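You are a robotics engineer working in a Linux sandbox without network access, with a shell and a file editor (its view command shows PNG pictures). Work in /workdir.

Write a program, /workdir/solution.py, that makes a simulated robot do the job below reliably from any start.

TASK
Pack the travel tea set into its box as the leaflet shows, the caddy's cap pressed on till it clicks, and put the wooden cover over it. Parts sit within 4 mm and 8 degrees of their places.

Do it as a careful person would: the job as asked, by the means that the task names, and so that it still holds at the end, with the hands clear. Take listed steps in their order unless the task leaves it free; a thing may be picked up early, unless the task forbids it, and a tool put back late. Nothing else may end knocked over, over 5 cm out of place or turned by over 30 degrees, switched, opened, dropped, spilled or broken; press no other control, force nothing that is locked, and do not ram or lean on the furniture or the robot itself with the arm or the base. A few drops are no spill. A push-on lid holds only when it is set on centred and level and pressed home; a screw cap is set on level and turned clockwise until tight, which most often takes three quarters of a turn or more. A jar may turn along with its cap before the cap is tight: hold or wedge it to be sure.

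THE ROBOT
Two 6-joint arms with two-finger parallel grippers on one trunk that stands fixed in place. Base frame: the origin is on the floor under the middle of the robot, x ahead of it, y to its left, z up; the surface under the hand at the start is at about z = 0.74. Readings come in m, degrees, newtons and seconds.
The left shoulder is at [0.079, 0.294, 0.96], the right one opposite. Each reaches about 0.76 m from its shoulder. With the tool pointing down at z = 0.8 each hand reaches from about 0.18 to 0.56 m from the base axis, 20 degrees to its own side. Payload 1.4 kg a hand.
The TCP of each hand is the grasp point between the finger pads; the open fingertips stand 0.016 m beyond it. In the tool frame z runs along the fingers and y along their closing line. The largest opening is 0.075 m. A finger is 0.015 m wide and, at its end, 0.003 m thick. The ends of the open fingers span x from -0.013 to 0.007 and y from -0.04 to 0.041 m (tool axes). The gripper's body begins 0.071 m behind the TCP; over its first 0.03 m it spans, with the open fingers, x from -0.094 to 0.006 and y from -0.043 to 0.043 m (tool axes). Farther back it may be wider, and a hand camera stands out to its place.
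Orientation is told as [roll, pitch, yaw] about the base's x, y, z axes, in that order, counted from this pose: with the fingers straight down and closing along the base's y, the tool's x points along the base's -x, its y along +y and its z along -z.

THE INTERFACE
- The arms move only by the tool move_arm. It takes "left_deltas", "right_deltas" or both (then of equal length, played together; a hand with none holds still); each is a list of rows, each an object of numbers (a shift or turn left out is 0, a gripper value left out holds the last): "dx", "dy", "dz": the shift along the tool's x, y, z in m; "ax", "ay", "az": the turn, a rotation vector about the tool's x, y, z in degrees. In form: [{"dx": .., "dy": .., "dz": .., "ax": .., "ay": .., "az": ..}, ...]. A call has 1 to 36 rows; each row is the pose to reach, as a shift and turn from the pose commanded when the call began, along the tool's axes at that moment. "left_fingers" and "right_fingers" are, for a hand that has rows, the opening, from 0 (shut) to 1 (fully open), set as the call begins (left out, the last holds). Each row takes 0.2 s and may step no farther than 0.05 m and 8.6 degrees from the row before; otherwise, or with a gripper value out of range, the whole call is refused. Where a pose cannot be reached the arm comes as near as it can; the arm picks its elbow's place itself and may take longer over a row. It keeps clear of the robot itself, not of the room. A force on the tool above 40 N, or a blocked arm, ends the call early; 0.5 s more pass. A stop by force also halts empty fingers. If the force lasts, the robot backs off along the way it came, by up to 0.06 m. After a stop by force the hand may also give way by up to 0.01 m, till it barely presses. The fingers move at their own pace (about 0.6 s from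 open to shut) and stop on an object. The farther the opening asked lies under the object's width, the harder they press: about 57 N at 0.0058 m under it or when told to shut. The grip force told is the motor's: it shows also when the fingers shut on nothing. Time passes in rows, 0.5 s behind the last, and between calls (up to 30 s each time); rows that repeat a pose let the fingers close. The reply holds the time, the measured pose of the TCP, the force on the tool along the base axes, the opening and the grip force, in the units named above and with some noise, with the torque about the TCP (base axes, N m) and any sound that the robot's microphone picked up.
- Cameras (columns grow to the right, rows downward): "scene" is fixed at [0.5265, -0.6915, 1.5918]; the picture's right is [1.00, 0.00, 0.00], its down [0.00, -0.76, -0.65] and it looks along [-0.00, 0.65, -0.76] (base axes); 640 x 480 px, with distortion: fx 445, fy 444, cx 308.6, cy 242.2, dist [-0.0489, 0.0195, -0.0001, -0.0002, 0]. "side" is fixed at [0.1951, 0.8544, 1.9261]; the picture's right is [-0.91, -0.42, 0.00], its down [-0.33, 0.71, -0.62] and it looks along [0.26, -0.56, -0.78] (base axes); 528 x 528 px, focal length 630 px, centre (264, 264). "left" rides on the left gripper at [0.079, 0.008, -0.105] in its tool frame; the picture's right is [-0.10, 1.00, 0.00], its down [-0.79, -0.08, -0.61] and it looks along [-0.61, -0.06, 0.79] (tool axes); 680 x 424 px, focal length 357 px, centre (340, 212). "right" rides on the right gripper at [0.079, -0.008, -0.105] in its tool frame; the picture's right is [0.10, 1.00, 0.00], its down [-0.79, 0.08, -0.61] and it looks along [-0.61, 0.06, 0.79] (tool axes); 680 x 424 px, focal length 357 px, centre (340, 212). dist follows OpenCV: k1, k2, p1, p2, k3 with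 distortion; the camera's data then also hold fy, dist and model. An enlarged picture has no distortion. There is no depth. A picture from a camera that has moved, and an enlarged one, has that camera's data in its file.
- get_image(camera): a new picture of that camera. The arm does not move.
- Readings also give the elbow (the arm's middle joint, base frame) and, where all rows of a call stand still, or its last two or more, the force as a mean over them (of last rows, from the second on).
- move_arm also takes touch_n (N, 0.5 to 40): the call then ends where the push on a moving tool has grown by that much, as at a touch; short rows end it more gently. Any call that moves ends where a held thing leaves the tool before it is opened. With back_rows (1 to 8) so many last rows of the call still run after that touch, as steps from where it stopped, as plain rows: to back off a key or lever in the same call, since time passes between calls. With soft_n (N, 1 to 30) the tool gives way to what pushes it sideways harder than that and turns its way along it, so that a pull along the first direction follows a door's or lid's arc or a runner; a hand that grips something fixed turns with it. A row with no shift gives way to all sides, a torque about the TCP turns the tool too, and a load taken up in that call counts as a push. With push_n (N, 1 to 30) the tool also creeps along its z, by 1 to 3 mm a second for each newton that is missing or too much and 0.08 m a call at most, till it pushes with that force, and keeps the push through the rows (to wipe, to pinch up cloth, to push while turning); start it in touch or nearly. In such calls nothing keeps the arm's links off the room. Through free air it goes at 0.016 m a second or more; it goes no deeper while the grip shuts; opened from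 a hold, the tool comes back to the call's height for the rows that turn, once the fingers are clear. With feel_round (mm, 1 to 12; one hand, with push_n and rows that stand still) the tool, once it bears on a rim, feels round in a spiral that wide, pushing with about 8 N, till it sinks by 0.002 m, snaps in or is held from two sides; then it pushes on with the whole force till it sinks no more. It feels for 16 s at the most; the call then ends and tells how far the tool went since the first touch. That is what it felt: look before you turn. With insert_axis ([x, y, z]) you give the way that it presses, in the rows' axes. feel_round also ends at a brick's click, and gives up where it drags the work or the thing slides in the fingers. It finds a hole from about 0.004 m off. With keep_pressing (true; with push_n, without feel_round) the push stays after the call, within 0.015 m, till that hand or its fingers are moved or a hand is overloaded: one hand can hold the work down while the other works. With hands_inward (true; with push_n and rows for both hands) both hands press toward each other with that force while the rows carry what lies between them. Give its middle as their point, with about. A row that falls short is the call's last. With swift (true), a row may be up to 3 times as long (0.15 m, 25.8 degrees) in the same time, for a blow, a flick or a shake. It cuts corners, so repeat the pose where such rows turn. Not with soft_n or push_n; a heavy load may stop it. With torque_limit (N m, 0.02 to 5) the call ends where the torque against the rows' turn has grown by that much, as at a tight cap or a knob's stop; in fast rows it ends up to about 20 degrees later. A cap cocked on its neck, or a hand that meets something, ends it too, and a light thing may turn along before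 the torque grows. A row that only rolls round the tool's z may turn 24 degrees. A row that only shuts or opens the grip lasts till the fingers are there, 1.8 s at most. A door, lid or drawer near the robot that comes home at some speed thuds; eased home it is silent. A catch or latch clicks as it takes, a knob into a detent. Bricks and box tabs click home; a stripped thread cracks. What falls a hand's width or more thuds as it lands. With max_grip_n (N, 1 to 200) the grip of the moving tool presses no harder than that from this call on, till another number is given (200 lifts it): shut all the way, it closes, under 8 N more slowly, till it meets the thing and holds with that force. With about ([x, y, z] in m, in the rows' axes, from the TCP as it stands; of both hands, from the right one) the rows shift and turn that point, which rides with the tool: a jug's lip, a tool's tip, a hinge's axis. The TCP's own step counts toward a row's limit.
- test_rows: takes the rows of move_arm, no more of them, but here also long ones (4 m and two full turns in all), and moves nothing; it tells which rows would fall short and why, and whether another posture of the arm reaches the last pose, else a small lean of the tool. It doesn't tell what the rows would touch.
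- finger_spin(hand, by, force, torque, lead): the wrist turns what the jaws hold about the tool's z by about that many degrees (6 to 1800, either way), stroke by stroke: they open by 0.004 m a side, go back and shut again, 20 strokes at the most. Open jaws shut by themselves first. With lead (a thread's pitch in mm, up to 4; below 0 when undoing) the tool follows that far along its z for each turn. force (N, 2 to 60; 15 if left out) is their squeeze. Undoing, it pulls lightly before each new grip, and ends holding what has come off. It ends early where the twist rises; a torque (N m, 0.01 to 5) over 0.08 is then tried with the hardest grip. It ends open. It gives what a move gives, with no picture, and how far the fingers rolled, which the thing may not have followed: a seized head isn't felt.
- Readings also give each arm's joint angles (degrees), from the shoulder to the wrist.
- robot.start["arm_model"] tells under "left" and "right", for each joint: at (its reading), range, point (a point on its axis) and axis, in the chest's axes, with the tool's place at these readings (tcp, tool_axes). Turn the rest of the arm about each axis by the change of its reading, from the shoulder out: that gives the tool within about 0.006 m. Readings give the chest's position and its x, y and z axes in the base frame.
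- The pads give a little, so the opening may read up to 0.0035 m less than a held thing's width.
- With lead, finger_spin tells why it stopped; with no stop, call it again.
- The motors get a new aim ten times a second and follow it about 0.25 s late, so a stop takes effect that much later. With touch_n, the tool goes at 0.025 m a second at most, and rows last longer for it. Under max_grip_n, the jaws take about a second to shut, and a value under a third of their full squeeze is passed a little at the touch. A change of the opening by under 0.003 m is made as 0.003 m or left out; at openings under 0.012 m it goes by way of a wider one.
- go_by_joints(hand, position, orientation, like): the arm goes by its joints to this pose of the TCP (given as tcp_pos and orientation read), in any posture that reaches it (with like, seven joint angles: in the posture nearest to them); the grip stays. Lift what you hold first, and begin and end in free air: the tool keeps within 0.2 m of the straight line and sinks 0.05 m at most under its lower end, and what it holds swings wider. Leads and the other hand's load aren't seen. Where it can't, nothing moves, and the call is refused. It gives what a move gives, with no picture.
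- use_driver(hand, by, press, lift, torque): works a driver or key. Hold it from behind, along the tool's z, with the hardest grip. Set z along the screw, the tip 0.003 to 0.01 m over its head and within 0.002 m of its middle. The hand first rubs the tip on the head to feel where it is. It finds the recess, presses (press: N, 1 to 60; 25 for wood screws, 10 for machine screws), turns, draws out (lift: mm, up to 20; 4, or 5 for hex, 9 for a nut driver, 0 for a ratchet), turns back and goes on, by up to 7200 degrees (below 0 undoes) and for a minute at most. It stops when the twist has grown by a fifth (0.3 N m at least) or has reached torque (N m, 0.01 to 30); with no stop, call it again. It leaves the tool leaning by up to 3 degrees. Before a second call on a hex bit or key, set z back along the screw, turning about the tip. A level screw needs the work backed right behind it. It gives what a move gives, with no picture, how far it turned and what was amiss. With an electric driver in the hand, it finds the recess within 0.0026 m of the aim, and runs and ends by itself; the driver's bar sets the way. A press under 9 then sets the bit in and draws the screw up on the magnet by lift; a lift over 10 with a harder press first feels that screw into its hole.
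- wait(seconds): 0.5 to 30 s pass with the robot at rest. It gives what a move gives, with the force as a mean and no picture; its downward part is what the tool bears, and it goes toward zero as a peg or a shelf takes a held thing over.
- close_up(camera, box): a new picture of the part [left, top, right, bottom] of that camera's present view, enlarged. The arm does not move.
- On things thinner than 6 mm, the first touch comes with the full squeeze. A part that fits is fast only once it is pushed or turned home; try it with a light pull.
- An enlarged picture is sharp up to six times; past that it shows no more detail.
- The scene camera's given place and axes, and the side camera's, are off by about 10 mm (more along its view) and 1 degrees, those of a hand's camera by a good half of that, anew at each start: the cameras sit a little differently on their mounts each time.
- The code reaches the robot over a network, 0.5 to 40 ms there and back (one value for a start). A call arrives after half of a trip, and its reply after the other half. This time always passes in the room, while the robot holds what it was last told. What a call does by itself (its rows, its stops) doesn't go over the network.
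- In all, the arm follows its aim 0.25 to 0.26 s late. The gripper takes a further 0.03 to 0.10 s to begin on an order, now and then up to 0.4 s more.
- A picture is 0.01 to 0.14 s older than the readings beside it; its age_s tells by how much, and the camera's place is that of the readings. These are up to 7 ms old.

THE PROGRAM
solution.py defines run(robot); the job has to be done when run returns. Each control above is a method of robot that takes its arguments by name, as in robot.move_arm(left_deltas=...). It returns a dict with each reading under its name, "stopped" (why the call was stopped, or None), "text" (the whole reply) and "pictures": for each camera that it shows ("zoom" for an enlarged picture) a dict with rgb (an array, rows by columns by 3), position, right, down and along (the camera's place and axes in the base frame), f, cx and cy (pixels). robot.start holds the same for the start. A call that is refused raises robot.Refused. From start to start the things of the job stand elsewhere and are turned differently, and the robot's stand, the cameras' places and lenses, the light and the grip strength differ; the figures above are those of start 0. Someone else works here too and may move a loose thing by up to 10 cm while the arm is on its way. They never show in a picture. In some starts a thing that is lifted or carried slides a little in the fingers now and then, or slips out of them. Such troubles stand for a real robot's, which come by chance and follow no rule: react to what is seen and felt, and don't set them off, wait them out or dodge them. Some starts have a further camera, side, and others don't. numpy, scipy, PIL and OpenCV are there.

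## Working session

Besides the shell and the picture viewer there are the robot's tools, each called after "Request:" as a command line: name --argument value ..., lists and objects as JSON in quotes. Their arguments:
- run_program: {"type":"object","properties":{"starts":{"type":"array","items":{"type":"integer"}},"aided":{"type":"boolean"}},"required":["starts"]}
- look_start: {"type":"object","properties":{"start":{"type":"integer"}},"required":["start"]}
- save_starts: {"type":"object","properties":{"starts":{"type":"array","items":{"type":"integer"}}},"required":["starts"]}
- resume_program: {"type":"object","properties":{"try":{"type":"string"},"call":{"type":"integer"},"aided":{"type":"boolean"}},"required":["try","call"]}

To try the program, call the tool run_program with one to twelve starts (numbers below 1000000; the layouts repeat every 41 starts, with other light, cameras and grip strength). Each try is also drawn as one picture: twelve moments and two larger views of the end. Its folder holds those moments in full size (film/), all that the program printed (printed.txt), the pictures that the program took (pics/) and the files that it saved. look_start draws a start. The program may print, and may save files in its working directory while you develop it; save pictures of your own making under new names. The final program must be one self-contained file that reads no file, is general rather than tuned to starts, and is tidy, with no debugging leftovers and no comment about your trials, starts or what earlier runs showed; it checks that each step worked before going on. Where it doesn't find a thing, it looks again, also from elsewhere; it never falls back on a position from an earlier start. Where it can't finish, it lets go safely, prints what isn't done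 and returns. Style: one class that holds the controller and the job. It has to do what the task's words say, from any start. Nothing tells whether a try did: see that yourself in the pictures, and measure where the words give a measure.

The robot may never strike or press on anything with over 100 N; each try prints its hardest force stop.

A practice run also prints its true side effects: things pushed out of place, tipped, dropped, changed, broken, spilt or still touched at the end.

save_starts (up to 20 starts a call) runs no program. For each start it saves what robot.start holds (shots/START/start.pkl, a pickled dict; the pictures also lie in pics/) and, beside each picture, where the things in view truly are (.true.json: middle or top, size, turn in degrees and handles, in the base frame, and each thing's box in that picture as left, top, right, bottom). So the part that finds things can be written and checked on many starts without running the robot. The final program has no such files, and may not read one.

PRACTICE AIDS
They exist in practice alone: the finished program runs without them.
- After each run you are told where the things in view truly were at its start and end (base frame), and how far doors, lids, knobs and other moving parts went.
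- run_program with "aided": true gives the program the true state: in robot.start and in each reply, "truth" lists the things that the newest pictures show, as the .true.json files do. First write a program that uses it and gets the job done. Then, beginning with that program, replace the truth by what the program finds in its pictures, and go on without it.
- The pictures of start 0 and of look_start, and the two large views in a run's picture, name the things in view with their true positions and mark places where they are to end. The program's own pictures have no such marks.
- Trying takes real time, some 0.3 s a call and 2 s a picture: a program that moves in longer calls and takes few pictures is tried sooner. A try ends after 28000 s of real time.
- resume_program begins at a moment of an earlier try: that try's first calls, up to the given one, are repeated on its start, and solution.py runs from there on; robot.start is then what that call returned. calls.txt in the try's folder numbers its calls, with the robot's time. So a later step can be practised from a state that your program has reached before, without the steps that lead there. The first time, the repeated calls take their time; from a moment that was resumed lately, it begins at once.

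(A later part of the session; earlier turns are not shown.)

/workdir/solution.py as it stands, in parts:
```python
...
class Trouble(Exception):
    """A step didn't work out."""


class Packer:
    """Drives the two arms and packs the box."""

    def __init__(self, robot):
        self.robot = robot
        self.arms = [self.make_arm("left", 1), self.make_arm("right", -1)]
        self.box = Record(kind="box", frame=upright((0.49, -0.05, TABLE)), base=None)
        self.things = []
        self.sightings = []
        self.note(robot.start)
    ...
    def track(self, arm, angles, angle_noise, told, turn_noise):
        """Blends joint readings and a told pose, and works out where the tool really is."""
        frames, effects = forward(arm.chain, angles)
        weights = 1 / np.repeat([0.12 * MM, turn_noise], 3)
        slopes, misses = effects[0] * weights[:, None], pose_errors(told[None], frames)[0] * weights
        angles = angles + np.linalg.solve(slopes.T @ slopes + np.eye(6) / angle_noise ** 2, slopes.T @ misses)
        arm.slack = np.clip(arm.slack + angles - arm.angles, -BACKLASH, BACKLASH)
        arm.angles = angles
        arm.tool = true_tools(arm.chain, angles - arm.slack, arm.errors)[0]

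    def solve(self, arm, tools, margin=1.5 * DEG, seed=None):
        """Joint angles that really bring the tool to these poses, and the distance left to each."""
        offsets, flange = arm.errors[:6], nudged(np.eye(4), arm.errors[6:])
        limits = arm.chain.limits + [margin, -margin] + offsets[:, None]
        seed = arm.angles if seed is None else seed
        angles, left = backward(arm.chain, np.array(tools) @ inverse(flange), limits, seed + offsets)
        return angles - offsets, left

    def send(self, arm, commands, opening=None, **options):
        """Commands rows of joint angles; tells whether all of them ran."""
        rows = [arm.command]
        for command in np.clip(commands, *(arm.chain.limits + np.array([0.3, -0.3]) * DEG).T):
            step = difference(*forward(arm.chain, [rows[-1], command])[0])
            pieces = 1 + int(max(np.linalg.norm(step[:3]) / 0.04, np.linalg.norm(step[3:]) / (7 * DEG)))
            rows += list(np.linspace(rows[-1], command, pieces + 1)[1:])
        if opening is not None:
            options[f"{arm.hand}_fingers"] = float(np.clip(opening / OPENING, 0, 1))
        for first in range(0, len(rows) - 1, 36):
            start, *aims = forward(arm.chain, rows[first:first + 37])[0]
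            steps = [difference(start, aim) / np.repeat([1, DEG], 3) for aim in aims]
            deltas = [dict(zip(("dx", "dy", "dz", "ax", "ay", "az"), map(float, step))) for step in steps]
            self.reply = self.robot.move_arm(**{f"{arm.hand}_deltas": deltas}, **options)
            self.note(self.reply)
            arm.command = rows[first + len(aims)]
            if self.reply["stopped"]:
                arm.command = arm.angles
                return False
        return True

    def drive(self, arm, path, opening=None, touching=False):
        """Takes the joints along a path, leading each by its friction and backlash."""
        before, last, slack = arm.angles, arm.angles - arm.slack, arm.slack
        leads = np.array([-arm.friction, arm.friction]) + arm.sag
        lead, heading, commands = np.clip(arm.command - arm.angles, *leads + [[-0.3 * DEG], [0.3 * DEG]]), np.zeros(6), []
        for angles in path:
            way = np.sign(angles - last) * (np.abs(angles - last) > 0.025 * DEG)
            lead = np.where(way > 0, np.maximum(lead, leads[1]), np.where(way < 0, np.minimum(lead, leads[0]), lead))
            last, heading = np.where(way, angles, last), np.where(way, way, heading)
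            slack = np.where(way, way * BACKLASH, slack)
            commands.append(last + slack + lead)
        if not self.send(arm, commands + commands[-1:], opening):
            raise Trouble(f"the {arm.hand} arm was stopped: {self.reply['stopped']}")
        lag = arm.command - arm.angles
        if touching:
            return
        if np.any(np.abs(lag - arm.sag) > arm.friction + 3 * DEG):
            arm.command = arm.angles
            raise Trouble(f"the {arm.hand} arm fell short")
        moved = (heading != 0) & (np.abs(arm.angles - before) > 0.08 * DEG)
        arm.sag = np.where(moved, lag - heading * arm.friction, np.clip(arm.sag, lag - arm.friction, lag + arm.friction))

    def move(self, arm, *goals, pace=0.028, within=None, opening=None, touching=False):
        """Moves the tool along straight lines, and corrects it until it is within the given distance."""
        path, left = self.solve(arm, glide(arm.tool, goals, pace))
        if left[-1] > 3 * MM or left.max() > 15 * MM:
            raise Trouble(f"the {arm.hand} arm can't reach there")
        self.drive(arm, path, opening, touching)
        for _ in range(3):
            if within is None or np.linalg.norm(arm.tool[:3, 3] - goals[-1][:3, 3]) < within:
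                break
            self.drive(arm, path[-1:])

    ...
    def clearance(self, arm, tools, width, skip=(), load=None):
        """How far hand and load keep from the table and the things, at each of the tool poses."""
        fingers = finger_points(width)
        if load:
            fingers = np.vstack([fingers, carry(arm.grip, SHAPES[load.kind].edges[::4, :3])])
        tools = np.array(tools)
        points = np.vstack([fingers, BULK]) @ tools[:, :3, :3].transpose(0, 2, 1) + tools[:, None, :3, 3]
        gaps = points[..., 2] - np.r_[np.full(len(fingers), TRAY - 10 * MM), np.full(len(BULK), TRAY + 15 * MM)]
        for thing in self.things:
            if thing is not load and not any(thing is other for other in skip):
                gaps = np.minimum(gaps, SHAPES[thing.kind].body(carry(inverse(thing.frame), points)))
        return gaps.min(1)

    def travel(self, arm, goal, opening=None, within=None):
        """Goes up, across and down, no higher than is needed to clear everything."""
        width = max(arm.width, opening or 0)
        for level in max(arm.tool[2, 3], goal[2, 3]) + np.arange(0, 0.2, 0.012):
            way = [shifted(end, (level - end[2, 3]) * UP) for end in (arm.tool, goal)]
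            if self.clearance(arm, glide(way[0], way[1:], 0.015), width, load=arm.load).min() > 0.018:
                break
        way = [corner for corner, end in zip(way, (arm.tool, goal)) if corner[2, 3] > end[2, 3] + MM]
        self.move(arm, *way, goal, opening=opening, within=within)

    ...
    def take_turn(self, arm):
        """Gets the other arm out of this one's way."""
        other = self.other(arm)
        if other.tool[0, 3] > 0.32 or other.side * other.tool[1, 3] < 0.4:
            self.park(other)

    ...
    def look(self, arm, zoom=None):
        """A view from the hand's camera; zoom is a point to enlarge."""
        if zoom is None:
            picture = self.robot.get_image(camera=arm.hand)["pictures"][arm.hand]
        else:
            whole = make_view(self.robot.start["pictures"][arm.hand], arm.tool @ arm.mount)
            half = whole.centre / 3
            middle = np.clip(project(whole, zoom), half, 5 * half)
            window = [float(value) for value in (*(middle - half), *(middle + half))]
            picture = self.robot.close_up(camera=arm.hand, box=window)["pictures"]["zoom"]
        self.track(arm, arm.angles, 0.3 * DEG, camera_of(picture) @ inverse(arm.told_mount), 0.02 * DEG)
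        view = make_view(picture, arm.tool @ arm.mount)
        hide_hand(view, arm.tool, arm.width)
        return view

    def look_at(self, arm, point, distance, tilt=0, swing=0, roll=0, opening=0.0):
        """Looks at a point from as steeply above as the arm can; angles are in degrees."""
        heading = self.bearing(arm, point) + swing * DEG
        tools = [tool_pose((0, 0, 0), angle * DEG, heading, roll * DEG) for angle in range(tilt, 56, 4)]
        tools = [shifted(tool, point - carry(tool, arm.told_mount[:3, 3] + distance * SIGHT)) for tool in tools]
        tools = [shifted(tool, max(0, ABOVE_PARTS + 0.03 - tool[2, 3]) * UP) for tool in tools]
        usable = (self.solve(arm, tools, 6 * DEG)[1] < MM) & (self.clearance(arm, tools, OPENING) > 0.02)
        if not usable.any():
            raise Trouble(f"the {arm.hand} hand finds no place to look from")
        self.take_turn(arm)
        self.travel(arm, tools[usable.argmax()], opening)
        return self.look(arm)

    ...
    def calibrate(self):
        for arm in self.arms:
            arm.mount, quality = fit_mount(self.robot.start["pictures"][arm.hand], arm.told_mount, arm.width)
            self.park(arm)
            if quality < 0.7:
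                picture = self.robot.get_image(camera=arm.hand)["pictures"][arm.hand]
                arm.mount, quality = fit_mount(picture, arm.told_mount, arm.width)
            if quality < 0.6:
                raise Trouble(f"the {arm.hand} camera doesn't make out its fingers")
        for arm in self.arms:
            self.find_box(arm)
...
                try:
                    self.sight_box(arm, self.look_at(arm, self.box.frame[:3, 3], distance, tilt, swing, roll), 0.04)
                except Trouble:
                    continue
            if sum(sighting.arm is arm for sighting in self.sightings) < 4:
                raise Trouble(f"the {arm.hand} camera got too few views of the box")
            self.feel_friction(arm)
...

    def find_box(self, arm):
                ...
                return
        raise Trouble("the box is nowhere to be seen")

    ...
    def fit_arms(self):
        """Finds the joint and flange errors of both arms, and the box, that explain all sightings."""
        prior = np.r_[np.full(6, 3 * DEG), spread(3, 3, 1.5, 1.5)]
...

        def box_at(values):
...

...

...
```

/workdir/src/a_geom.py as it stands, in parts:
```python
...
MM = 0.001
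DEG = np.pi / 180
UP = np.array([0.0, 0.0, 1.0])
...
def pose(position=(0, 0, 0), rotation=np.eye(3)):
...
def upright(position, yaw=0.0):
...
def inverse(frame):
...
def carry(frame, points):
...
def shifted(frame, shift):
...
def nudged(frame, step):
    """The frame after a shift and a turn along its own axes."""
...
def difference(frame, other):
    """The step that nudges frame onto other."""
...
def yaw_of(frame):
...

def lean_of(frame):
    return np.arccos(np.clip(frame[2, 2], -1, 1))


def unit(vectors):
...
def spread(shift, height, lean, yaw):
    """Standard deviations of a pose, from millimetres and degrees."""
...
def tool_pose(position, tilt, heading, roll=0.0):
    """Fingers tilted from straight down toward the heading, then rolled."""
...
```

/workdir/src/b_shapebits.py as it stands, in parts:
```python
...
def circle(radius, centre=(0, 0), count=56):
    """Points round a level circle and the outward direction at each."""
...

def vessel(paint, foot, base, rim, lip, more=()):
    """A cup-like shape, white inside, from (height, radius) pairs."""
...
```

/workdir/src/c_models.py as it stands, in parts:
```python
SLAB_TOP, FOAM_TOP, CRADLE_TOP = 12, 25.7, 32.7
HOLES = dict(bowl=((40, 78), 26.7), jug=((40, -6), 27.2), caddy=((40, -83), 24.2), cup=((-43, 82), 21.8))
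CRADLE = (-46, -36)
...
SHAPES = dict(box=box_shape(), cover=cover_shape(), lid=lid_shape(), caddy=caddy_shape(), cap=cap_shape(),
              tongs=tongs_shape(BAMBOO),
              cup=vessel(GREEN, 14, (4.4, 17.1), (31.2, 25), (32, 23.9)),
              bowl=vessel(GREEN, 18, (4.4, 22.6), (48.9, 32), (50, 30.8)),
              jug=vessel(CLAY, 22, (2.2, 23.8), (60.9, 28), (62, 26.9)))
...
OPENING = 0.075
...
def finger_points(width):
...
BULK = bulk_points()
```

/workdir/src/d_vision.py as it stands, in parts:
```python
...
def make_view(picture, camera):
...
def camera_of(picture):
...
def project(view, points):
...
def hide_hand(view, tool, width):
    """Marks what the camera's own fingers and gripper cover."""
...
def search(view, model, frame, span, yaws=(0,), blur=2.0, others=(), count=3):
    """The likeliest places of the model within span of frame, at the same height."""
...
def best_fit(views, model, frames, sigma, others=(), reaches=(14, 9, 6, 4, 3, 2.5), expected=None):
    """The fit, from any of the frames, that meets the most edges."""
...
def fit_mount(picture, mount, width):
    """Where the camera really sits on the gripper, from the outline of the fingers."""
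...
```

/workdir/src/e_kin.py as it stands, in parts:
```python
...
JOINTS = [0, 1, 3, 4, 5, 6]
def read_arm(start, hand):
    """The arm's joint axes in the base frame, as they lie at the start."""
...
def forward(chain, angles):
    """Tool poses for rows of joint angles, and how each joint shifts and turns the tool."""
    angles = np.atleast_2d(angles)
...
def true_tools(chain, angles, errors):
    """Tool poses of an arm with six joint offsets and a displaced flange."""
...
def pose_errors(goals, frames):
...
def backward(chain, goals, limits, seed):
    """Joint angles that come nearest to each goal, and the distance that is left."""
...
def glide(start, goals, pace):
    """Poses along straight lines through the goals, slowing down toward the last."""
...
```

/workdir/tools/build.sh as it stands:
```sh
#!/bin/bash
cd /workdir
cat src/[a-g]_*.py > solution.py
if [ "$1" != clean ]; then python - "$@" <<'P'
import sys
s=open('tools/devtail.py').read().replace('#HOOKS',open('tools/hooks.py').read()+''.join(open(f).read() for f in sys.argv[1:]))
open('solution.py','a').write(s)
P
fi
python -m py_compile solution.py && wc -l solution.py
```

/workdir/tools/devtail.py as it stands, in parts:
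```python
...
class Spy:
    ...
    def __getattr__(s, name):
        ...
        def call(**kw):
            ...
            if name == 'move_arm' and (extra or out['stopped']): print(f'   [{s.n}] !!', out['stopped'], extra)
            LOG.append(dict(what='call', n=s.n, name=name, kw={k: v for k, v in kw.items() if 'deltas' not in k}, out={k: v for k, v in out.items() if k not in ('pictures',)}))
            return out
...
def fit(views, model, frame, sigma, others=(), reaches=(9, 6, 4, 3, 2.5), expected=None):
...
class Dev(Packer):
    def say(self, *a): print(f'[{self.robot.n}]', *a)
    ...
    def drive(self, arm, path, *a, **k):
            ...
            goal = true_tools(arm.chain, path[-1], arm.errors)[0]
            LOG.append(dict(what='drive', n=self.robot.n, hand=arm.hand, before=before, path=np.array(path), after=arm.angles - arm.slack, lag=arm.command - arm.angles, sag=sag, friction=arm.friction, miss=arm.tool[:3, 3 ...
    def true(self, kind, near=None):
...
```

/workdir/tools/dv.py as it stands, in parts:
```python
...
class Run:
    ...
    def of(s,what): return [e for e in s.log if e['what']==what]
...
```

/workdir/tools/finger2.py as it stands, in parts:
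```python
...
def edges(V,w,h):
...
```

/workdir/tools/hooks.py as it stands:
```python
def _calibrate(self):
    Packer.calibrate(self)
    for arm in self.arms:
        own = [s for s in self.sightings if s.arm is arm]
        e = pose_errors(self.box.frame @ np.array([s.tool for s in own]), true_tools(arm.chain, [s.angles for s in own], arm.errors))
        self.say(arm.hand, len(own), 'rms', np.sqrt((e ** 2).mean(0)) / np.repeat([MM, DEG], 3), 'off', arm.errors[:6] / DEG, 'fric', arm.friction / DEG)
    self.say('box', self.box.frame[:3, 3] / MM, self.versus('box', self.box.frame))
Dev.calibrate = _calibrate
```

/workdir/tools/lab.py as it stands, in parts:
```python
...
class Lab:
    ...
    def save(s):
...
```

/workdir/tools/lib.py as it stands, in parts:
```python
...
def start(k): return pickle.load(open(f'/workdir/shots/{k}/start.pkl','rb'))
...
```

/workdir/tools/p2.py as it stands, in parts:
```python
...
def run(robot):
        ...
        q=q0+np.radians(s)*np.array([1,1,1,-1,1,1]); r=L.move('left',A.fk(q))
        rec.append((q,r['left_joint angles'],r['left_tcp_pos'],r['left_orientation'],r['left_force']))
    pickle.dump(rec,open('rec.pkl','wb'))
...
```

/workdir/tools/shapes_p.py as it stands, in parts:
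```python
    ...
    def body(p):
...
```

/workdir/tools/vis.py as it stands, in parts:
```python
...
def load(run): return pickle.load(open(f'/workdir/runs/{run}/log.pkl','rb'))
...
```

Request:
run_program --starts '[8,9]'

```text
start 8: the program ran to its end; ended at 137 s after 104 calls; force stops 0; side effects: none; picture: runs/009_start8/film.png
truly, at the start (base frame, m): tea set box middle [0.46, -0.11, 0.756], turned -90.0 degrees; green brewing bowl middle [0.503, -0.499, 0.769], turned -2.0 degrees; green bowl lid middle [0.506, 0.189, 0.758], turned -1.0 degrees; brown sharing jug middle [0.505, 0.282, 0.775], turned -91.0 degrees; green china cup middle [0.5, 0.098, 0.76], turned -1.0 degrees; green china cup middle [0.415, 0.282, 0.76], turned -1.0 degrees; green china cup middle [0.41, 0.192, 0.76], turned -1.0 degrees; green china cup middle [0.41, 0.102, 0.76], turned -1.0 degrees; red tea caddy middle [0.503, -0.317, 0.774], turned -2.0 degrees; bamboo cup tongs middle [0.415, -0.406, 0.752], turned -88.0 degrees; wooden box cover middle [0.701, -0.122, 0.801], turned -89.0 degrees; gold caddy cap middle [0.502, -0.404, 0.752], turned -2.0 degrees; cream tea tray middle [0.47, -0.408, 0.747], turned -92.0 degrees; green t-shirt middle [0.523, 0.518, 0.746], its own corners (two of the hem, then the upper outer ends) [[0.681, 0.567, 0.749], [0.68, 0.474, 0.747], [0.578, 0.42, 0.75], [0.578, 0.617, 0.737]], the middle of its top edge [0.706, 0.521, 0.742], 27% lying open; cream tea tray middle [0.47, 0.19, 0.747], turned -91.0 degrees
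truly, at the end (base frame, m): tea set box middle [0.46, -0.11, 0.756], turned -90.0 degrees; green brewing bowl middle [0.503, -0.499, 0.769], turned -2.0 degrees; green bowl lid middle [0.506, 0.189, 0.758], turned -1.0 degrees; brown sharing jug middle [0.505, 0.282, 0.775], turned -91.0 degrees; green china cup middle [0.5, 0.098, 0.76], turned -1.0 degrees; green china cup middle [0.415, 0.282, 0.76], turned -1.0 degrees; green china cup middle [0.41, 0.192, 0.76], turned -1.0 degrees; green china cup middle [0.41, 0.102, 0.76], turned -1.0 degrees; red tea caddy middle [0.503, -0.317, 0.774], turned -2.0 degrees; bamboo cup tongs middle [0.415, -0.406, 0.752], turned -88.0 degrees; wooden box cover middle [0.701, -0.122, 0.801], turned -89.0 degrees; gold caddy cap middle [0.502, -0.404, 0.752], turned -2.0 degrees; cream tea tray middle [0.47, -0.408, 0.747], turned -92.0 degrees; green t-shirt middle [0.523, 0.518, 0.746], its own corners (two of the hem, then the upper outer ends) [[0.681, 0.567, 0.749], [0.68, 0.474, 0.747], [0.578, 0.42, 0.75], [0.578, 0.617, 0.737]], the middle of its top edge [0.706, 0.521, 0.742], 27% lying open; cream tea tray middle [0.47, 0.19, 0.747], turned -91.0 degrees
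real 148 cpu 2 sim 137.4 calls 104

start 9: the program ran to its end; ended at 140 s after 104 calls; force stops 0; side effects: none; picture: runs/009_start9/film.png
truly, at the start (base frame, m): tea set box middle [0.46, -0.01, 0.756], turned -90.0 degrees; green brewing bowl middle [0.516, -0.396, 0.769], turned 2.0 degrees; green bowl lid middle [0.505, 0.32, 0.758], turned 6.0 degrees; brown sharing jug middle [0.491, 0.411, 0.775], turned -84.0 degrees; green china cup middle [0.511, 0.228, 0.76], turned 6.0 degrees; green china cup middle [0.401, 0.399, 0.76], turned 6.0 degrees; green china cup middle [0.409, 0.309, 0.76], turned 6.0 degrees; green china cup middle [0.421, 0.22, 0.76], turned 6.0 degrees; red tea caddy middle [0.504, -0.214, 0.774], turned 2.0 degrees; bamboo cup tongs middle [0.422, -0.309, 0.752], turned -84.0 degrees; wooden box cover middle [0.667, -0.003, 0.801], turned -86.0 degrees; gold caddy cap middle [0.509, -0.301, 0.752], turned 2.0 degrees; cream tea tray middle [0.469, 0.316, 0.747], turned -84.0 degrees; cream tea tray middle [0.477, -0.307, 0.747], turned -88.0 degrees; striped towel middle [0.484, -0.581, 0.755], its own corners [[0.614, -0.546, 0.741], [0.363, -0.479, 0.741], [0.366, -0.686, 0.741], [0.618, -0.673, 0.744]], 34% lying open
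truly, at the end (base frame, m): tea set box middle [0.46, -0.01, 0.756], turned -90.0 degrees; green brewing bowl middle [0.516, -0.396, 0.769], turned 2.0 degrees; green bowl lid middle [0.505, 0.32, 0.758], turned 6.0 degrees; brown sharing jug middle [0.491, 0.411, 0.775], turned -84.0 degrees; green china cup middle [0.511, 0.228, 0.76], turned 6.0 degrees; green china cup middle [0.401, 0.399, 0.76], turned 6.0 degrees; green china cup middle [0.409, 0.309, 0.76], turned 6.0 degrees; green china cup middle [0.421, 0.22, 0.76], turned 6.0 degrees; red tea caddy middle [0.504, -0.214, 0.774], turned 2.0 degrees; bamboo cup tongs middle [0.422, -0.309, 0.752], turned -84.0 degrees; wooden box cover middle [0.667, -0.003, 0.801], turned -86.0 degrees; gold caddy cap middle [0.509, -0.301, 0.752], turned 2.0 degrees; cream tea tray middle [0.477, -0.307, 0.747], turned -88.0 degrees; cream tea tray middle [0.469, 0.316, 0.747], turned -84.0 degrees; green t-shirt middle [0.523, 0.618, 0.746], its own corners (two of the hem, then the upper outer ends) [[0.681, 0.667, 0.749], [0.68, 0.574, 0.749], [0.578, 0.52, 0.75], [0.578, 0.717, 0.737]], the middle of its top edge [0.706, 0.621, 0.742], 27% lying open; striped towel middle [0.484, -0.581, 0.755], its own corners [[0.614, -0.546, 0.741], [0.363, -0.479, 0.741], [0.366, -0.686, 0.741], [0.618, -0.673, 0.744]], 34% lying open
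real 149 cpu 2 sim 140.0 calls 104
```

```bash
cd /workdir/tools; python - <<'E'
from dv import *
np.set_printoptions(precision=2,suppress=True,linewidth=200)
im=np.full((760,1500,3),255,np.uint8)
for r,name in enumerate(('009_start8','009_start9')):
    R=Run(name); X=R.of('exp'); S=[e for e in X if e['tag']=='stair']
    c=np.array([e['command'] for e in S])/DEG; q=np.array([e['angles'] for e in S])/DEG; q-=c[0]; c=c-c[0]
    for j in range(6):
        o=np.array([125+250*j,190+380*r]); sg=-1 if j==3 else 1
        P=(np.c_[sg*c[:,j],-sg*q[:,j]]*[55,80]+o).astype(np.int32); cv2.line(im,tuple(o+[-110,160]),tuple(o+[110,-160]),(200,200,200),1); cv2.polylines(im,[P],False,(0,0,255),1,cv2.LINE_AA)
        for p in P: cv2.circle(im,tuple(p),2,(255,0,0),-1)
    for t in ('slow','ease','mid','fast'):
        E=np.array([e['tool'][:3,3]-e['goal'][:3,3] for e in X if e['tag']==t])/MM; Q=np.array([e['angles']-e['q'] for e in X if e['tag']==t])/DEG
        print(name,t,'mean',E.mean(0),'std',E.std(0),'| q mean',Q.mean(0),'std',Q.std(0))
Image.fromarray(im).save('../view/m.png')
E
```

```text
009_start8 slow mean [ 0.02 -1.38  0.25] std [0.45 1.07 0.47] | q mean [-0.13 -0.04 -0.01  0.09 -0.04 -0.08] std [0.11 0.04 0.12 0.13 0.1  0.12]
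009_start8 ease mean [-0.03 -0.69  0.88] std [0.56 1.14 0.53] | q mean [-0.12 -0.08 -0.09  0.18 -0.02 -0.  ] std [0.1  0.07 0.2  0.15 0.07 0.15]
009_start8 mid mean [ 0.08 -0.73  0.42] std [0.56 1.29 0.93] | q mean [-0.11  0.03 -0.17  0.22 -0.08 -0.04] std [0.1  0.1  0.3  0.25 0.08 0.15]
009_start8 fast mean [0.57 0.22 1.72] std [0.56 1.21 1.36] | q mean [-0.01 -0.08 -0.24  0.17  0.01  0.07] std [0.1  0.11 0.24 0.21 0.09 0.12]
009_start9 slow mean [-0.1  -1.59  0.82] std [0.55 0.88 0.8 ] | q mean [-0.16 -0.03 -0.18  0.34 -0.13 -0.23] std [0.09 0.09 0.21 0.18 0.09 0.11]
009_start9 ease mean [-0.43 -1.28  0.68] std [0.42 1.07 0.52] | q mean [-0.15 -0.07 -0.1   0.31 -0.14 -0.18] std [0.09 0.13 0.2  0.22 0.07 0.15]
009_start9 mid mean [-0.19 -0.92  0.57] std [0.45 1.21 0.46] | q mean [-0.11 -0.01 -0.14  0.28 -0.11 -0.16] std [0.12 0.1  0.24 0.21 0.1  0.17]
009_start9 fast mean [ 0.38 -0.94  1.08] std [0.63 1.46 0.79] | q mean [-0.15 -0.03 -0.2   0.21 -0.11 -0.16] std [0.14 0.12 0.24 0.12 0.14 0.16]
```

View /workdir/view/m.png

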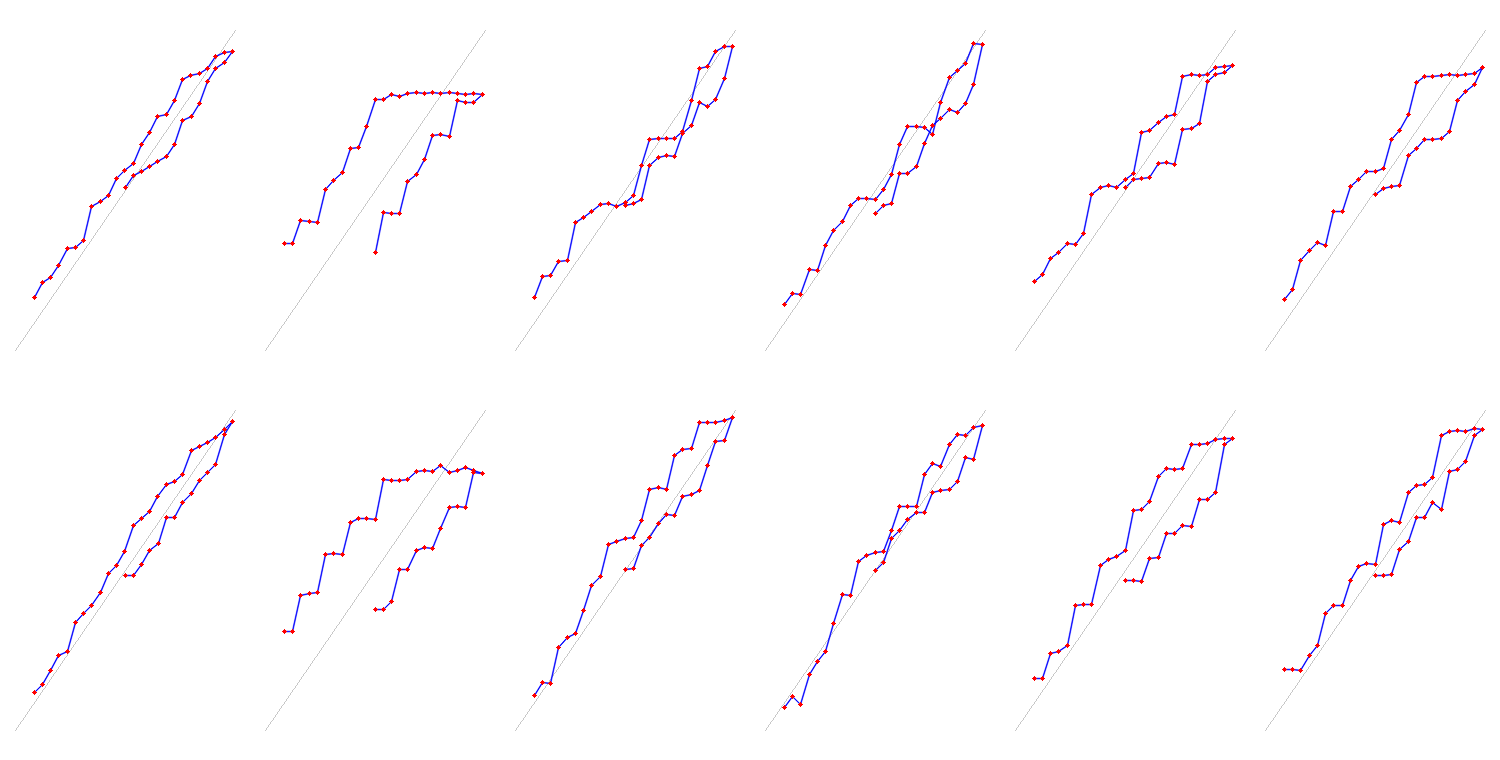

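```bash
cd /workdir; cat > src/f_job.py <<'E'


# --------------------------------------------------------------------- job

TABLE, TRAY, ABOVE_PARTS = 0.74, 0.744, 0.822
SIGHT = unit(np.array([-0.45, 0, 0.89]))

# For each joint: how far it trails its command, and the smallest step worth asking of it.
FRICTION = np.array([0.17, 0.66, 0.36, 0.33, 0.27, 0.25]) * DEG
LEAST_STEP = np.array([0.04, 0.08, 0.08, 0.08, 0.2, 0.2]) * DEG
BACKLASH = np.array([0.13, 0, 0, 0, 0.04, 0.12]) * DEG

# How each part is held: height and width where the pads meet it, how far that spot
# lies behind the fingertips, the opening before, all in mm, and the squeeze in N.
GRASPS = {kind: Record(height=height * MM, width=width * MM, bite=bite * MM, opening=opening * MM, force=force)
          for kind, (height, width, bite, opening, force) in dict(
              bowl=(49, 64, 13, 75, 25), lid=(25, 18, 8, 40, 25), jug=(61, 56, 14, 75, 25), cup=(31, 50, 9, 68, 20),
              caddy=(39, 46, 13, 64, 30), cap=(11, 46, 6, 62, 40), tongs=(15, 16, 6, 36, 20)).items()}

# Where each part sits on its base, the height at which it enters and the play there, in mm.
SEATS = {pair: Record(frame=pose(np.r_[spot, height] * MM), depth=(entry - height) * MM, play=play * MM)
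         for pair, (spot, height, entry, play) in {
             ("bowl", "box"): (HOLES["bowl"][0], SLAB_TOP, FOAM_TOP, 3),
             ("lid", "bowl"): ((0, 0), 44, 50, 2),
             ("jug", "box"): (HOLES["jug"][0], SLAB_TOP, FOAM_TOP, 2.5),
             ("cup", "box"): (HOLES["cup"][0], SLAB_TOP, FOAM_TOP, 3),
             ("cup", "cup"): ((0, 0), 7, 32, 3),
             ("caddy", "box"): (HOLES["caddy"][0], SLAB_TOP, FOAM_TOP, 1.2),
             ("cap", "caddy"): ((0, 0), 49.4, 59.5, 1.2),
             ("tongs", "box"): (CRADLE, FOAM_TOP, CRADLE_TOP, 1.8)}.items()}

LEAFLET = [("bowl", "box"), ("lid", "bowl"), ("jug", "box"), ("cup", "box"), *[("cup", "cup")] * 3,
           ("caddy", "box"), ("cap", "caddy"), ("tongs", "box")]
KEYED = ("jug", "tongs", "cover")
GOOD_FIT = dict(box=0.7, cover=0.6, bowl=0.5, lid=0.55, jug=0.5, cup=0.45, caddy=0.55, cap=0.55, tongs=0.6)


class Trouble(Exception):
    """A step didn't work out."""


class Thing:
    """What is known of one object; base is what it has been packed on."""

    def __init__(self, kind, frame):
        self.kind, self.frame, self.shape, self.base = kind, frame, SHAPES[kind], None


class Packer:
    """Drives the two arms and packs the box."""

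    def __init__(self, robot):
        self.robot = robot
        self.arms = [self.make_arm("left", 1), self.make_arm("right", -1)]
        self.box = Thing("box", upright((0.49, -0.05, TABLE)))
        self.things = []
        self.sightings = []
        self.reply = robot.start
        self.note()

    # ---- the arms

    def make_arm(self, hand, side):
        chain = read_arm(self.robot.start, hand)
        mount = inverse(chain.tool) @ camera_of(self.robot.start["pictures"][hand])
        return Record(hand=hand, side=side, chain=chain, told_mount=mount, mount=mount, errors=np.zeros(12),
                      angles=chain.zero, command=chain.zero, slack=np.zeros(6), sag=np.zeros(6), load=None, grip=None)

    def note(self):
        for arm in self.arms:
            angles, position, orientation, arm.width = (
                self.reply[f"{arm.hand}_{name}"] for name in ("joint angles", "tcp_pos", "orientation", "width"))
            told = pose(position, Rotation.from_euler("xyz", orientation, degrees=True).as_matrix() * [-1, 1, -1])
            self.track(arm, np.array(angles)[JOINTS] * DEG, 0.03 * DEG, told, 0.04 * DEG)

    def track(self, arm, angles, angle_noise, told, turn_noise):
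        """Blends joint readings and a told pose, and works out where the tool really is."""
        frames, effects = forward(arm.chain, angles)
        weights = 1 / np.repeat([0.12 * MM, turn_noise], 3)
        slopes, misses = effects[0] * weights[:, None], pose_errors(told[None], frames)[0] * weights
        angles = angles + np.linalg.solve(slopes.T @ slopes + np.eye(6) / angle_noise ** 2, slopes.T @ misses)
        arm.slack = np.clip(arm.slack + angles - arm.angles, -BACKLASH, BACKLASH)
        arm.angles = angles
        arm.tool = true_tools(arm.chain, angles - arm.slack, arm.errors)[0]

    def solve(self, arm, tools, margin=1.5 * DEG):
        """Joint angles that really bring the tool to these poses, and the distance left to each."""
        offsets, flange = arm.errors[:6], nudged(np.eye(4), arm.errors[6:])
        limits = arm.chain.limits + [margin, -margin] + offsets[:, None]
        angles, left = backward(arm.chain, np.array(tools) @ inverse(flange), limits, arm.angles + offsets)
        return angles - offsets, left

    def send(self, arm, commands, opening=None, **options):
        """Commands rows of joint angles."""
        rows = [arm.command]
        for command in np.clip(commands, *(arm.chain.limits + np.array([0.3, -0.3]) * DEG).T):
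            step = difference(*forward(arm.chain, [rows[-1], command])[0])
            pieces = 1 + int(max(np.linalg.norm(step[:3]) / 0.04, np.linalg.norm(step[3:]) / (7 * DEG)))
            rows += list(np.linspace(rows[-1], command, pieces + 1)[1:])
        if opening is not None:
            options[f"{arm.hand}_fingers"] = float(np.clip(opening / OPENING, 0, 1))
        for first in range(0, len(rows) - 1, 36):
            start, *aims = forward(arm.chain, rows[first:first + 37])[0]
            steps = [difference(start, aim) / np.repeat([1, DEG], 3) for aim in aims]
            deltas = [dict(zip(("dx", "dy", "dz", "ax", "ay", "az"), map(float, step))) for step in steps]
            self.reply = self.robot.move_arm(**{f"{arm.hand}_deltas": deltas}, **options)
            self.note()
            arm.command = rows[first + len(aims)]
            if self.reply["stopped"]:
                arm.command = arm.angles
                raise Trouble(f"the {arm.hand} arm stopped: {self.reply['stopped']}")

    def drive(self, arm, path, opening=None, touching=False):
        """Takes the joints along a path, leading each by its friction and backlash."""
        before, last, slack = arm.angles, arm.angles - arm.slack, arm.slack
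        trailing = np.clip(arm.command - arm.angles - arm.sag, -FRICTION - 0.1 * DEG, FRICTION + 0.1 * DEG)
        lead, heading, commands = np.zeros(6), np.zeros(6), []
        for angles in path:
            way = np.sign(angles - last) * (np.abs(angles - last) > np.where(heading, 0.02 * DEG, LEAST_STEP))
            lead = np.where(way, way * np.maximum(FRICTION, way * trailing * (len(path) < 9)), lead)
            last, heading = np.where(way, angles, last), np.where(way, way, heading)
            slack = np.where(way, way * BACKLASH, slack)
            commands.append(last + slack + arm.sag + lead)
        self.send(arm, commands + commands[-1:], opening)
        surprise = arm.command - arm.angles - arm.sag - lead
        if touching:
            return
        if np.abs(surprise).max() > 3.5 * DEG:
            arm.command = arm.angles
            raise Trouble(f"the {arm.hand} arm fell short")
        usual = np.clip(surprise, -0.4 * DEG, 0.4 * DEG)
        arm.sag = arm.sag + surprise - usual + 0.3 * usual * (heading != 0)

    def move(self, arm, *goals, pace=0.028, opening=None, touching=False):
        """Moves the tool along straight lines through the goals."""
        path, left = self.solve(arm, glide(arm.tool, goals, pace))
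        if left[-1] > 3 * MM or left.max() > 15 * MM:
            raise Trouble(f"the {arm.hand} arm can't reach there")
        self.drive(arm, path, opening, touching)

    def lower(self, arm, depth, touching=False):
        self.move(arm, shifted(arm.tool, -depth * UP), pace=0.005, touching=touching)

    def lift(self, arm, height):
        self.move(arm, shifted(arm.tool, height * UP), pace=0.012)

    def set_fingers(self, arm, opening, force=200):
        self.send(arm, [arm.command], opening, max_grip_n=force)

    def clearance(self, arm, tools, width, skip=(), load=None):
        """How far hand and load keep from the table and the things, at each of the tool poses."""
        fingers = finger_points(width)
        if load:
            fingers = np.vstack([fingers, carry(arm.grip, load.shape.edges[::4, :3])])
        tools = np.array(tools)
        points = np.vstack([fingers, BULK]) @ tools[:, :3, :3].transpose(0, 2, 1) + tools[:, None, :3, 3]
        gaps = points[..., 2] - np.r_[np.full(len(fingers), TRAY - 15 * MM), np.full(len(BULK), TRAY + 12 * MM)]
        for shape, frame in self.bodies(arm.load, *skip):
            gaps = np.minimum(gaps, shape.body(carry(inverse(frame), points)))
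        return gaps.min(1)

    def bodies(self, *skip):
        return [(thing.shape, thing.frame) for thing in self.things if thing not in skip]

    def travel(self, arm, goal, opening=None):
        """Goes up, across and down, no higher than is needed to clear everything."""
        self.take_turn(arm)
        self.move(arm, *self.route(arm, goal, max(arm.width, opening or 0)), opening=opening)

    def route(self, arm, goal, width):
        for level in max(arm.tool[2, 3], goal[2, 3]) + np.arange(0, 0.2, 0.012):
            way = [shifted(end, (level - end[2, 3]) * UP) for end in (arm.tool, goal)]
            if self.clearance(arm, glide(way[0], way[1:], 0.015), width, load=arm.load).min() > 0.018:
                break
        return [corner for corner, end in zip(way, (arm.tool, goal)) if corner[2, 3] > end[2, 3] + MM] + [goal]

    def park(self, arm):
        aside = tool_pose((0.29, arm.side * 0.45, 0.96), 10 * DEG, arm.side * 25 * DEG)
        self.move(arm, *self.route(arm, aside, arm.width))

    def take_turn(self, arm):
        """Gets the other arm out of this one's way."""
        other = self.other(arm)
        if other.tool[0, 3] > 0.33 or other.side * other.tool[1, 3] < 0.4:
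            self.park(other)

    def other(self, arm):
        return self.arms[arm is self.arms[0]]

    def nearer(self, point):
        return self.arms[int(point[1] < 0)]

    def bearing(self, arm, point):
        x, y, _ = point - arm.chain.points[0]
        return np.arctan2(y, x)

    # ---- looking

    def look(self, arm, zoom=None):
        """A view from the hand's camera; zoom is a point to enlarge."""
        if zoom is None:
            picture = self.robot.get_image(camera=arm.hand)["pictures"][arm.hand]
        else:
            whole = make_view(self.robot.start["pictures"][arm.hand], arm.tool @ arm.mount)
            half = whole.centre / 3
            middle = np.clip(project(whole, zoom), half, 5 * half)
            window = [float(value) for value in (*(middle - half), *(middle + half))]
            picture = self.robot.close_up(camera=arm.hand, box=window)["pictures"]["zoom"]
        self.track(arm, arm.angles, 0.3 * DEG, camera_of(picture) @ inverse(arm.told_mount), 0.02 * DEG)
        view = make_view(picture, arm.tool @ arm.mount)
        hide_hand(view, arm.tool, arm.width)
        return view

    def look_at(self, arm, point, distance, tilt=0, swing=0, roll=0):
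        """Looks at a point, with the fingers shut, from as steeply above as the arm can; in degrees."""
        heading = self.bearing(arm, point) + swing * DEG
        tools = [tool_pose((0, 0, 0), angle * DEG, heading, roll * DEG) for angle in range(tilt, 56, 4)]
        tools = [shifted(tool, point - carry(tool, arm.told_mount[:3, 3] + distance * SIGHT)) for tool in tools]
        tools = [shifted(tool, max(0, ABOVE_PARTS + 0.03 - tool[2, 3]) * UP) for tool in tools]
        usable = (self.solve(arm, tools, 6 * DEG)[1] < MM) & (self.clearance(arm, tools, OPENING) > 0.02)
        if not usable.any():
            raise Trouble(f"the {arm.hand} hand finds no place to look from")
        self.travel(arm, tools[usable.argmax()], 0.0)
        return self.look(arm)

    def measure(self, view, thing, sigma, frame=None, reaches=(14, 9, 6, 4, 3, 2.5)):
        """The thing's pose in the view, if it is near where it is expected."""
        frame = thing.frame if frame is None else frame
        return fit([view], thing.shape, frame, sigma, self.bodies(thing), reaches)

    # ---- calibration

    def calibrate(self):
        for arm in self.arms:
            arm.mount, quality = fit_mount(self.robot.start["pictures"][arm.hand], arm.told_mount, arm.width)
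            self.park(arm)
            if quality < 0.7:
                picture = self.robot.get_image(camera=arm.hand)["pictures"][arm.hand]
                arm.mount, quality = fit_mount(picture, arm.told_mount, arm.width)
            if quality < 0.6:
                raise Trouble(f"the {arm.hand} camera doesn't make out its fingers")
        self.persist(self.calibrate_arms, 3)
        self.things.append(self.box)

    def calibrate_arms(self):
        self.sightings = []
        for arm in self.arms:
            self.add_sighting(arm, self.seek_box(arm))
            for distance, tilt, swing, roll in ((0.32, 20, -40, 0), (0.3, 34, -15, 0), (0.3, 34, 20, 0),
                                                (0.33, 0, 40, 0), (0.31, 20, 0, -40), (0.31, 20, 0, 40)):
                view = self.look_at(arm, self.box.frame[:3, 3], distance, tilt, swing, roll)
                match = self.spot_box(view, self.box.frame, 0.05)
                if match:
                    self.add_sighting(arm, match)
            if sum(sighting.arm is arm for sighting in self.sightings) < 5:
                raise Trouble(f"the {arm.hand} camera got too few views of the box")

    def seek_box(self, arm):
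        for shift in ((0, 0, 0), (0, 0.1, 0), (0, -0.1, 0), (-0.08, 0, 0)):
            guess = shifted(self.box.frame, shift)
            match = self.spot_box(self.look_at(arm, guess[:3, 3], 0.38, 12), guess, 0.16)
            if match:
                return match
        raise Trouble("the box is nowhere to be seen")

    def spot_box(self, view, guess, span):
        model, sigma = self.box.shape, spread(30, 30, 5, 8)
        packed = [(thing.shape, inverse(self.box.frame) @ thing.frame) for thing in self.things if thing.base]
        match = best_fit([view], model, [guess], sigma)
        if match.quality < 0.9:
            places = search(view, model, guess, span, np.arange(-18, 19, 6) * DEG, 4.0, count=4)
            match = best_fit([view], model, places, sigma, reaches=(24, 18, 14, 10, 7, 5, 4, 3, 2.5))
            leaning = [nudged(match.frame, np.array([0, 0, 0, x, y, 0]) * DEG) for x in (-3, 0, 3) for y in (-3, 0, 3)]
            others = [(shape, match.frame @ place) for shape, place in packed]
            match = best_fit([view], model, leaning, sigma, others)
        return match if match.quality > (0.7 if packed else 0.82) and match.seen > 0.4 else None

    def add_sighting(self, arm, match):
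        """Finds the joint and flange errors of both arms, and the box, that explain all sightings."""
        self.sightings.append(Record(arm=arm, angles=arm.angles - arm.slack, tool=inverse(match.frame) @ arm.tool))
        prior, noise = np.r_[np.full(6, 3 * DEG), spread(3, 3, 1.5, 1.5)], spread(0.7, 0.7, 0.15, 0.2)

        def box_at(values):
            return upright((*values[24:26], TABLE), values[26])

        def misses(values):
            rows = [values[:24] / np.tile(prior, 2)]
            for each, errors in zip(self.arms, values[:24].reshape(2, 12)):
                own = [sighting for sighting in self.sightings if sighting.arm is each]
                if own:
                    seen = box_at(values) @ np.array([sighting.tool for sighting in own])
                    rows.append(pose_errors(seen, true_tools(each.chain, [s.angles for s in own], errors)) / noise)
            return np.concatenate([row.ravel() for row in rows])
        values = np.r_[self.arms[0].errors, self.arms[1].errors, self.box.frame[:2, 3], yaw_of(self.box.frame)]
        result = least_squares(misses, values, x_scale=0.01)
        if np.abs(result.fun).max() > 5:
            self.box.frame = levelled(match.frame, TABLE)
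            raise Trouble("the views of the box don't agree")
        self.box.frame = box_at(result.x)
        for each, errors in zip(self.arms, result.x[:24].reshape(2, 12)):
            each.errors = errors
            each.tool = true_tools(each.chain, each.angles - each.slack, errors)[0]

    # ---- finding the parts

    def missing(self):
        """The kinds of parts of which fewer are known than the leaflet shows."""
        kinds = [kind for kind, _ in LEAFLET]
        return [kind for kind in dict.fromkeys(kinds)
                if sum(thing.kind == kind for thing in self.things) < kinds.count(kind)]

    def survey(self, spots, distance=0.33):
        for spot in spots:
            if self.missing():
                arm = self.nearer(spot - self.box.frame[:3, 3])
                self.find_parts(self.look_at(arm, spot + 0.02 * UP, distance), spot)

    def find_parts(self, view, spot):
        finds = []
        for kind in self.missing():
            yaws = np.arange(-24, 25, 6) * DEG if kind == "tongs" else (0,)
            for place in search(view, SHAPES[kind], upright(spot), 0.16, yaws, 2.5, self.bodies(), 8 if kind == "cup" else 3):
                match = fit([view], SHAPES[kind], place, spread(8, 2, 0.5, 8), self.bodies())
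                if match.quality > GOOD_FIT[kind] and match.seen > 0.6:
                    finds.append((match.quality - GOOD_FIT[kind], Thing(kind, levelled(match.frame, spot[2]))))
        for _, thing in sorted(finds, key=lambda find: -find[0]):
            if thing.kind in self.missing() and not any(overlap(thing, other) for other in self.things):
                self.things.append(thing)

    def find_cover(self):
        arm = self.nearer(self.box.frame[:3, 3])
        for shift, swing in (((0.22, 0, 0), 0), ((0.22, 0, 0), -25 * arm.side), ((0.25, 0.1, 0), 0), ((0.25, -0.1, 0), 0)):
            guess = shifted(self.box.frame, shift)
            view = self.look_at(arm, guess[:3, 3] + 0.06 * UP, 0.42, 12, swing)
            places = search(view, SHAPES["cover"], guess, 0.12, np.arange(-18, 19, 6) * DEG, 3.0, self.bodies(), 5)
            match = best_fit([view], SHAPES["cover"], places, spread(15, 3, 0.6, 8), self.bodies())
            if match.quality > GOOD_FIT["cover"] and match.seen > 0.5:
                self.cover = Thing("cover", levelled(match.frame, TABLE))
                self.things.append(self.cover)
                return
        raise Trouble("the cover is nowhere to be seen")

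    def persist(self, step, tries, remedy=None):
        for left in reversed(range(tries)):
            try:
                return step()
            except Trouble as trouble:
                if not left:
                    raise
                print(f"Trying again, as {trouble}.")
                if remedy:
                    remedy()

    def run(self):
        self.calibrate()
        self.find_cover()
        beside = np.r_[self.box.frame[:2, 3], TRAY]
        self.survey([beside + shift for shift in ((0.01, -0.3, 0), (0.01, 0.3, 0))])


def run(robot):
    Packer(robot).run()
E
python - <<'E'
p='/workdir/src/a_geom.py'; s=open(p).read()
s=s.replace('''def lean_of(frame):''','''def levelled(frame, height):
    return upright((*frame[:2, 3], height), yaw_of(frame))


def lean_of(frame):''')
open(p,'w').write(s)
p='/workdir/src/b_shapebits.py'; s=open(p).read()
s=s.replace('''def vessel(''','''def overlap(thing, other):
    """Whether two things would reach into each other."""
    return any(second.shape.body(carry(inverse(second.frame) @ first.frame, first.shape.edges[:, :3])).min() < -2 * MM
               or np.linalg.norm(first.frame[:3, 3] - second.frame[:3, 3]) < 0.02
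               for first, second in ((thing, other), (other, thing)))


def vessel(''')
open(p,'w').write(s)
p='/workdir/tools/devtail.py'; s=open(p).read()
s=s.replace("friction=arm.friction, ","")
open(p,'w').write(s)
p='/workdir/tools/hooks.py'; s=open(p).read()
s=s.replace(", 'fric', arm.friction / DEG",", 'sag', arm.sag / DEG")
open(p,'w').write(s)
E
cat > /tmp/exp.py <<'E'
def _run(self):
    Packer.run(self)
    for t in self.things: self.say(t.kind,t.frame[:3,3]/MM)
    for t in self.things:
        if t.kind=='jug':
            self.look_at(self.arms[0],t.frame[:3,3]+0.05*UP,0.24); self.look(self.arms[0],t.frame[:3,3]+0.05*UP)
Dev.run=_run
E
tools/build.sh /tmp/exp.py
```

```text
1064 solution.py
```

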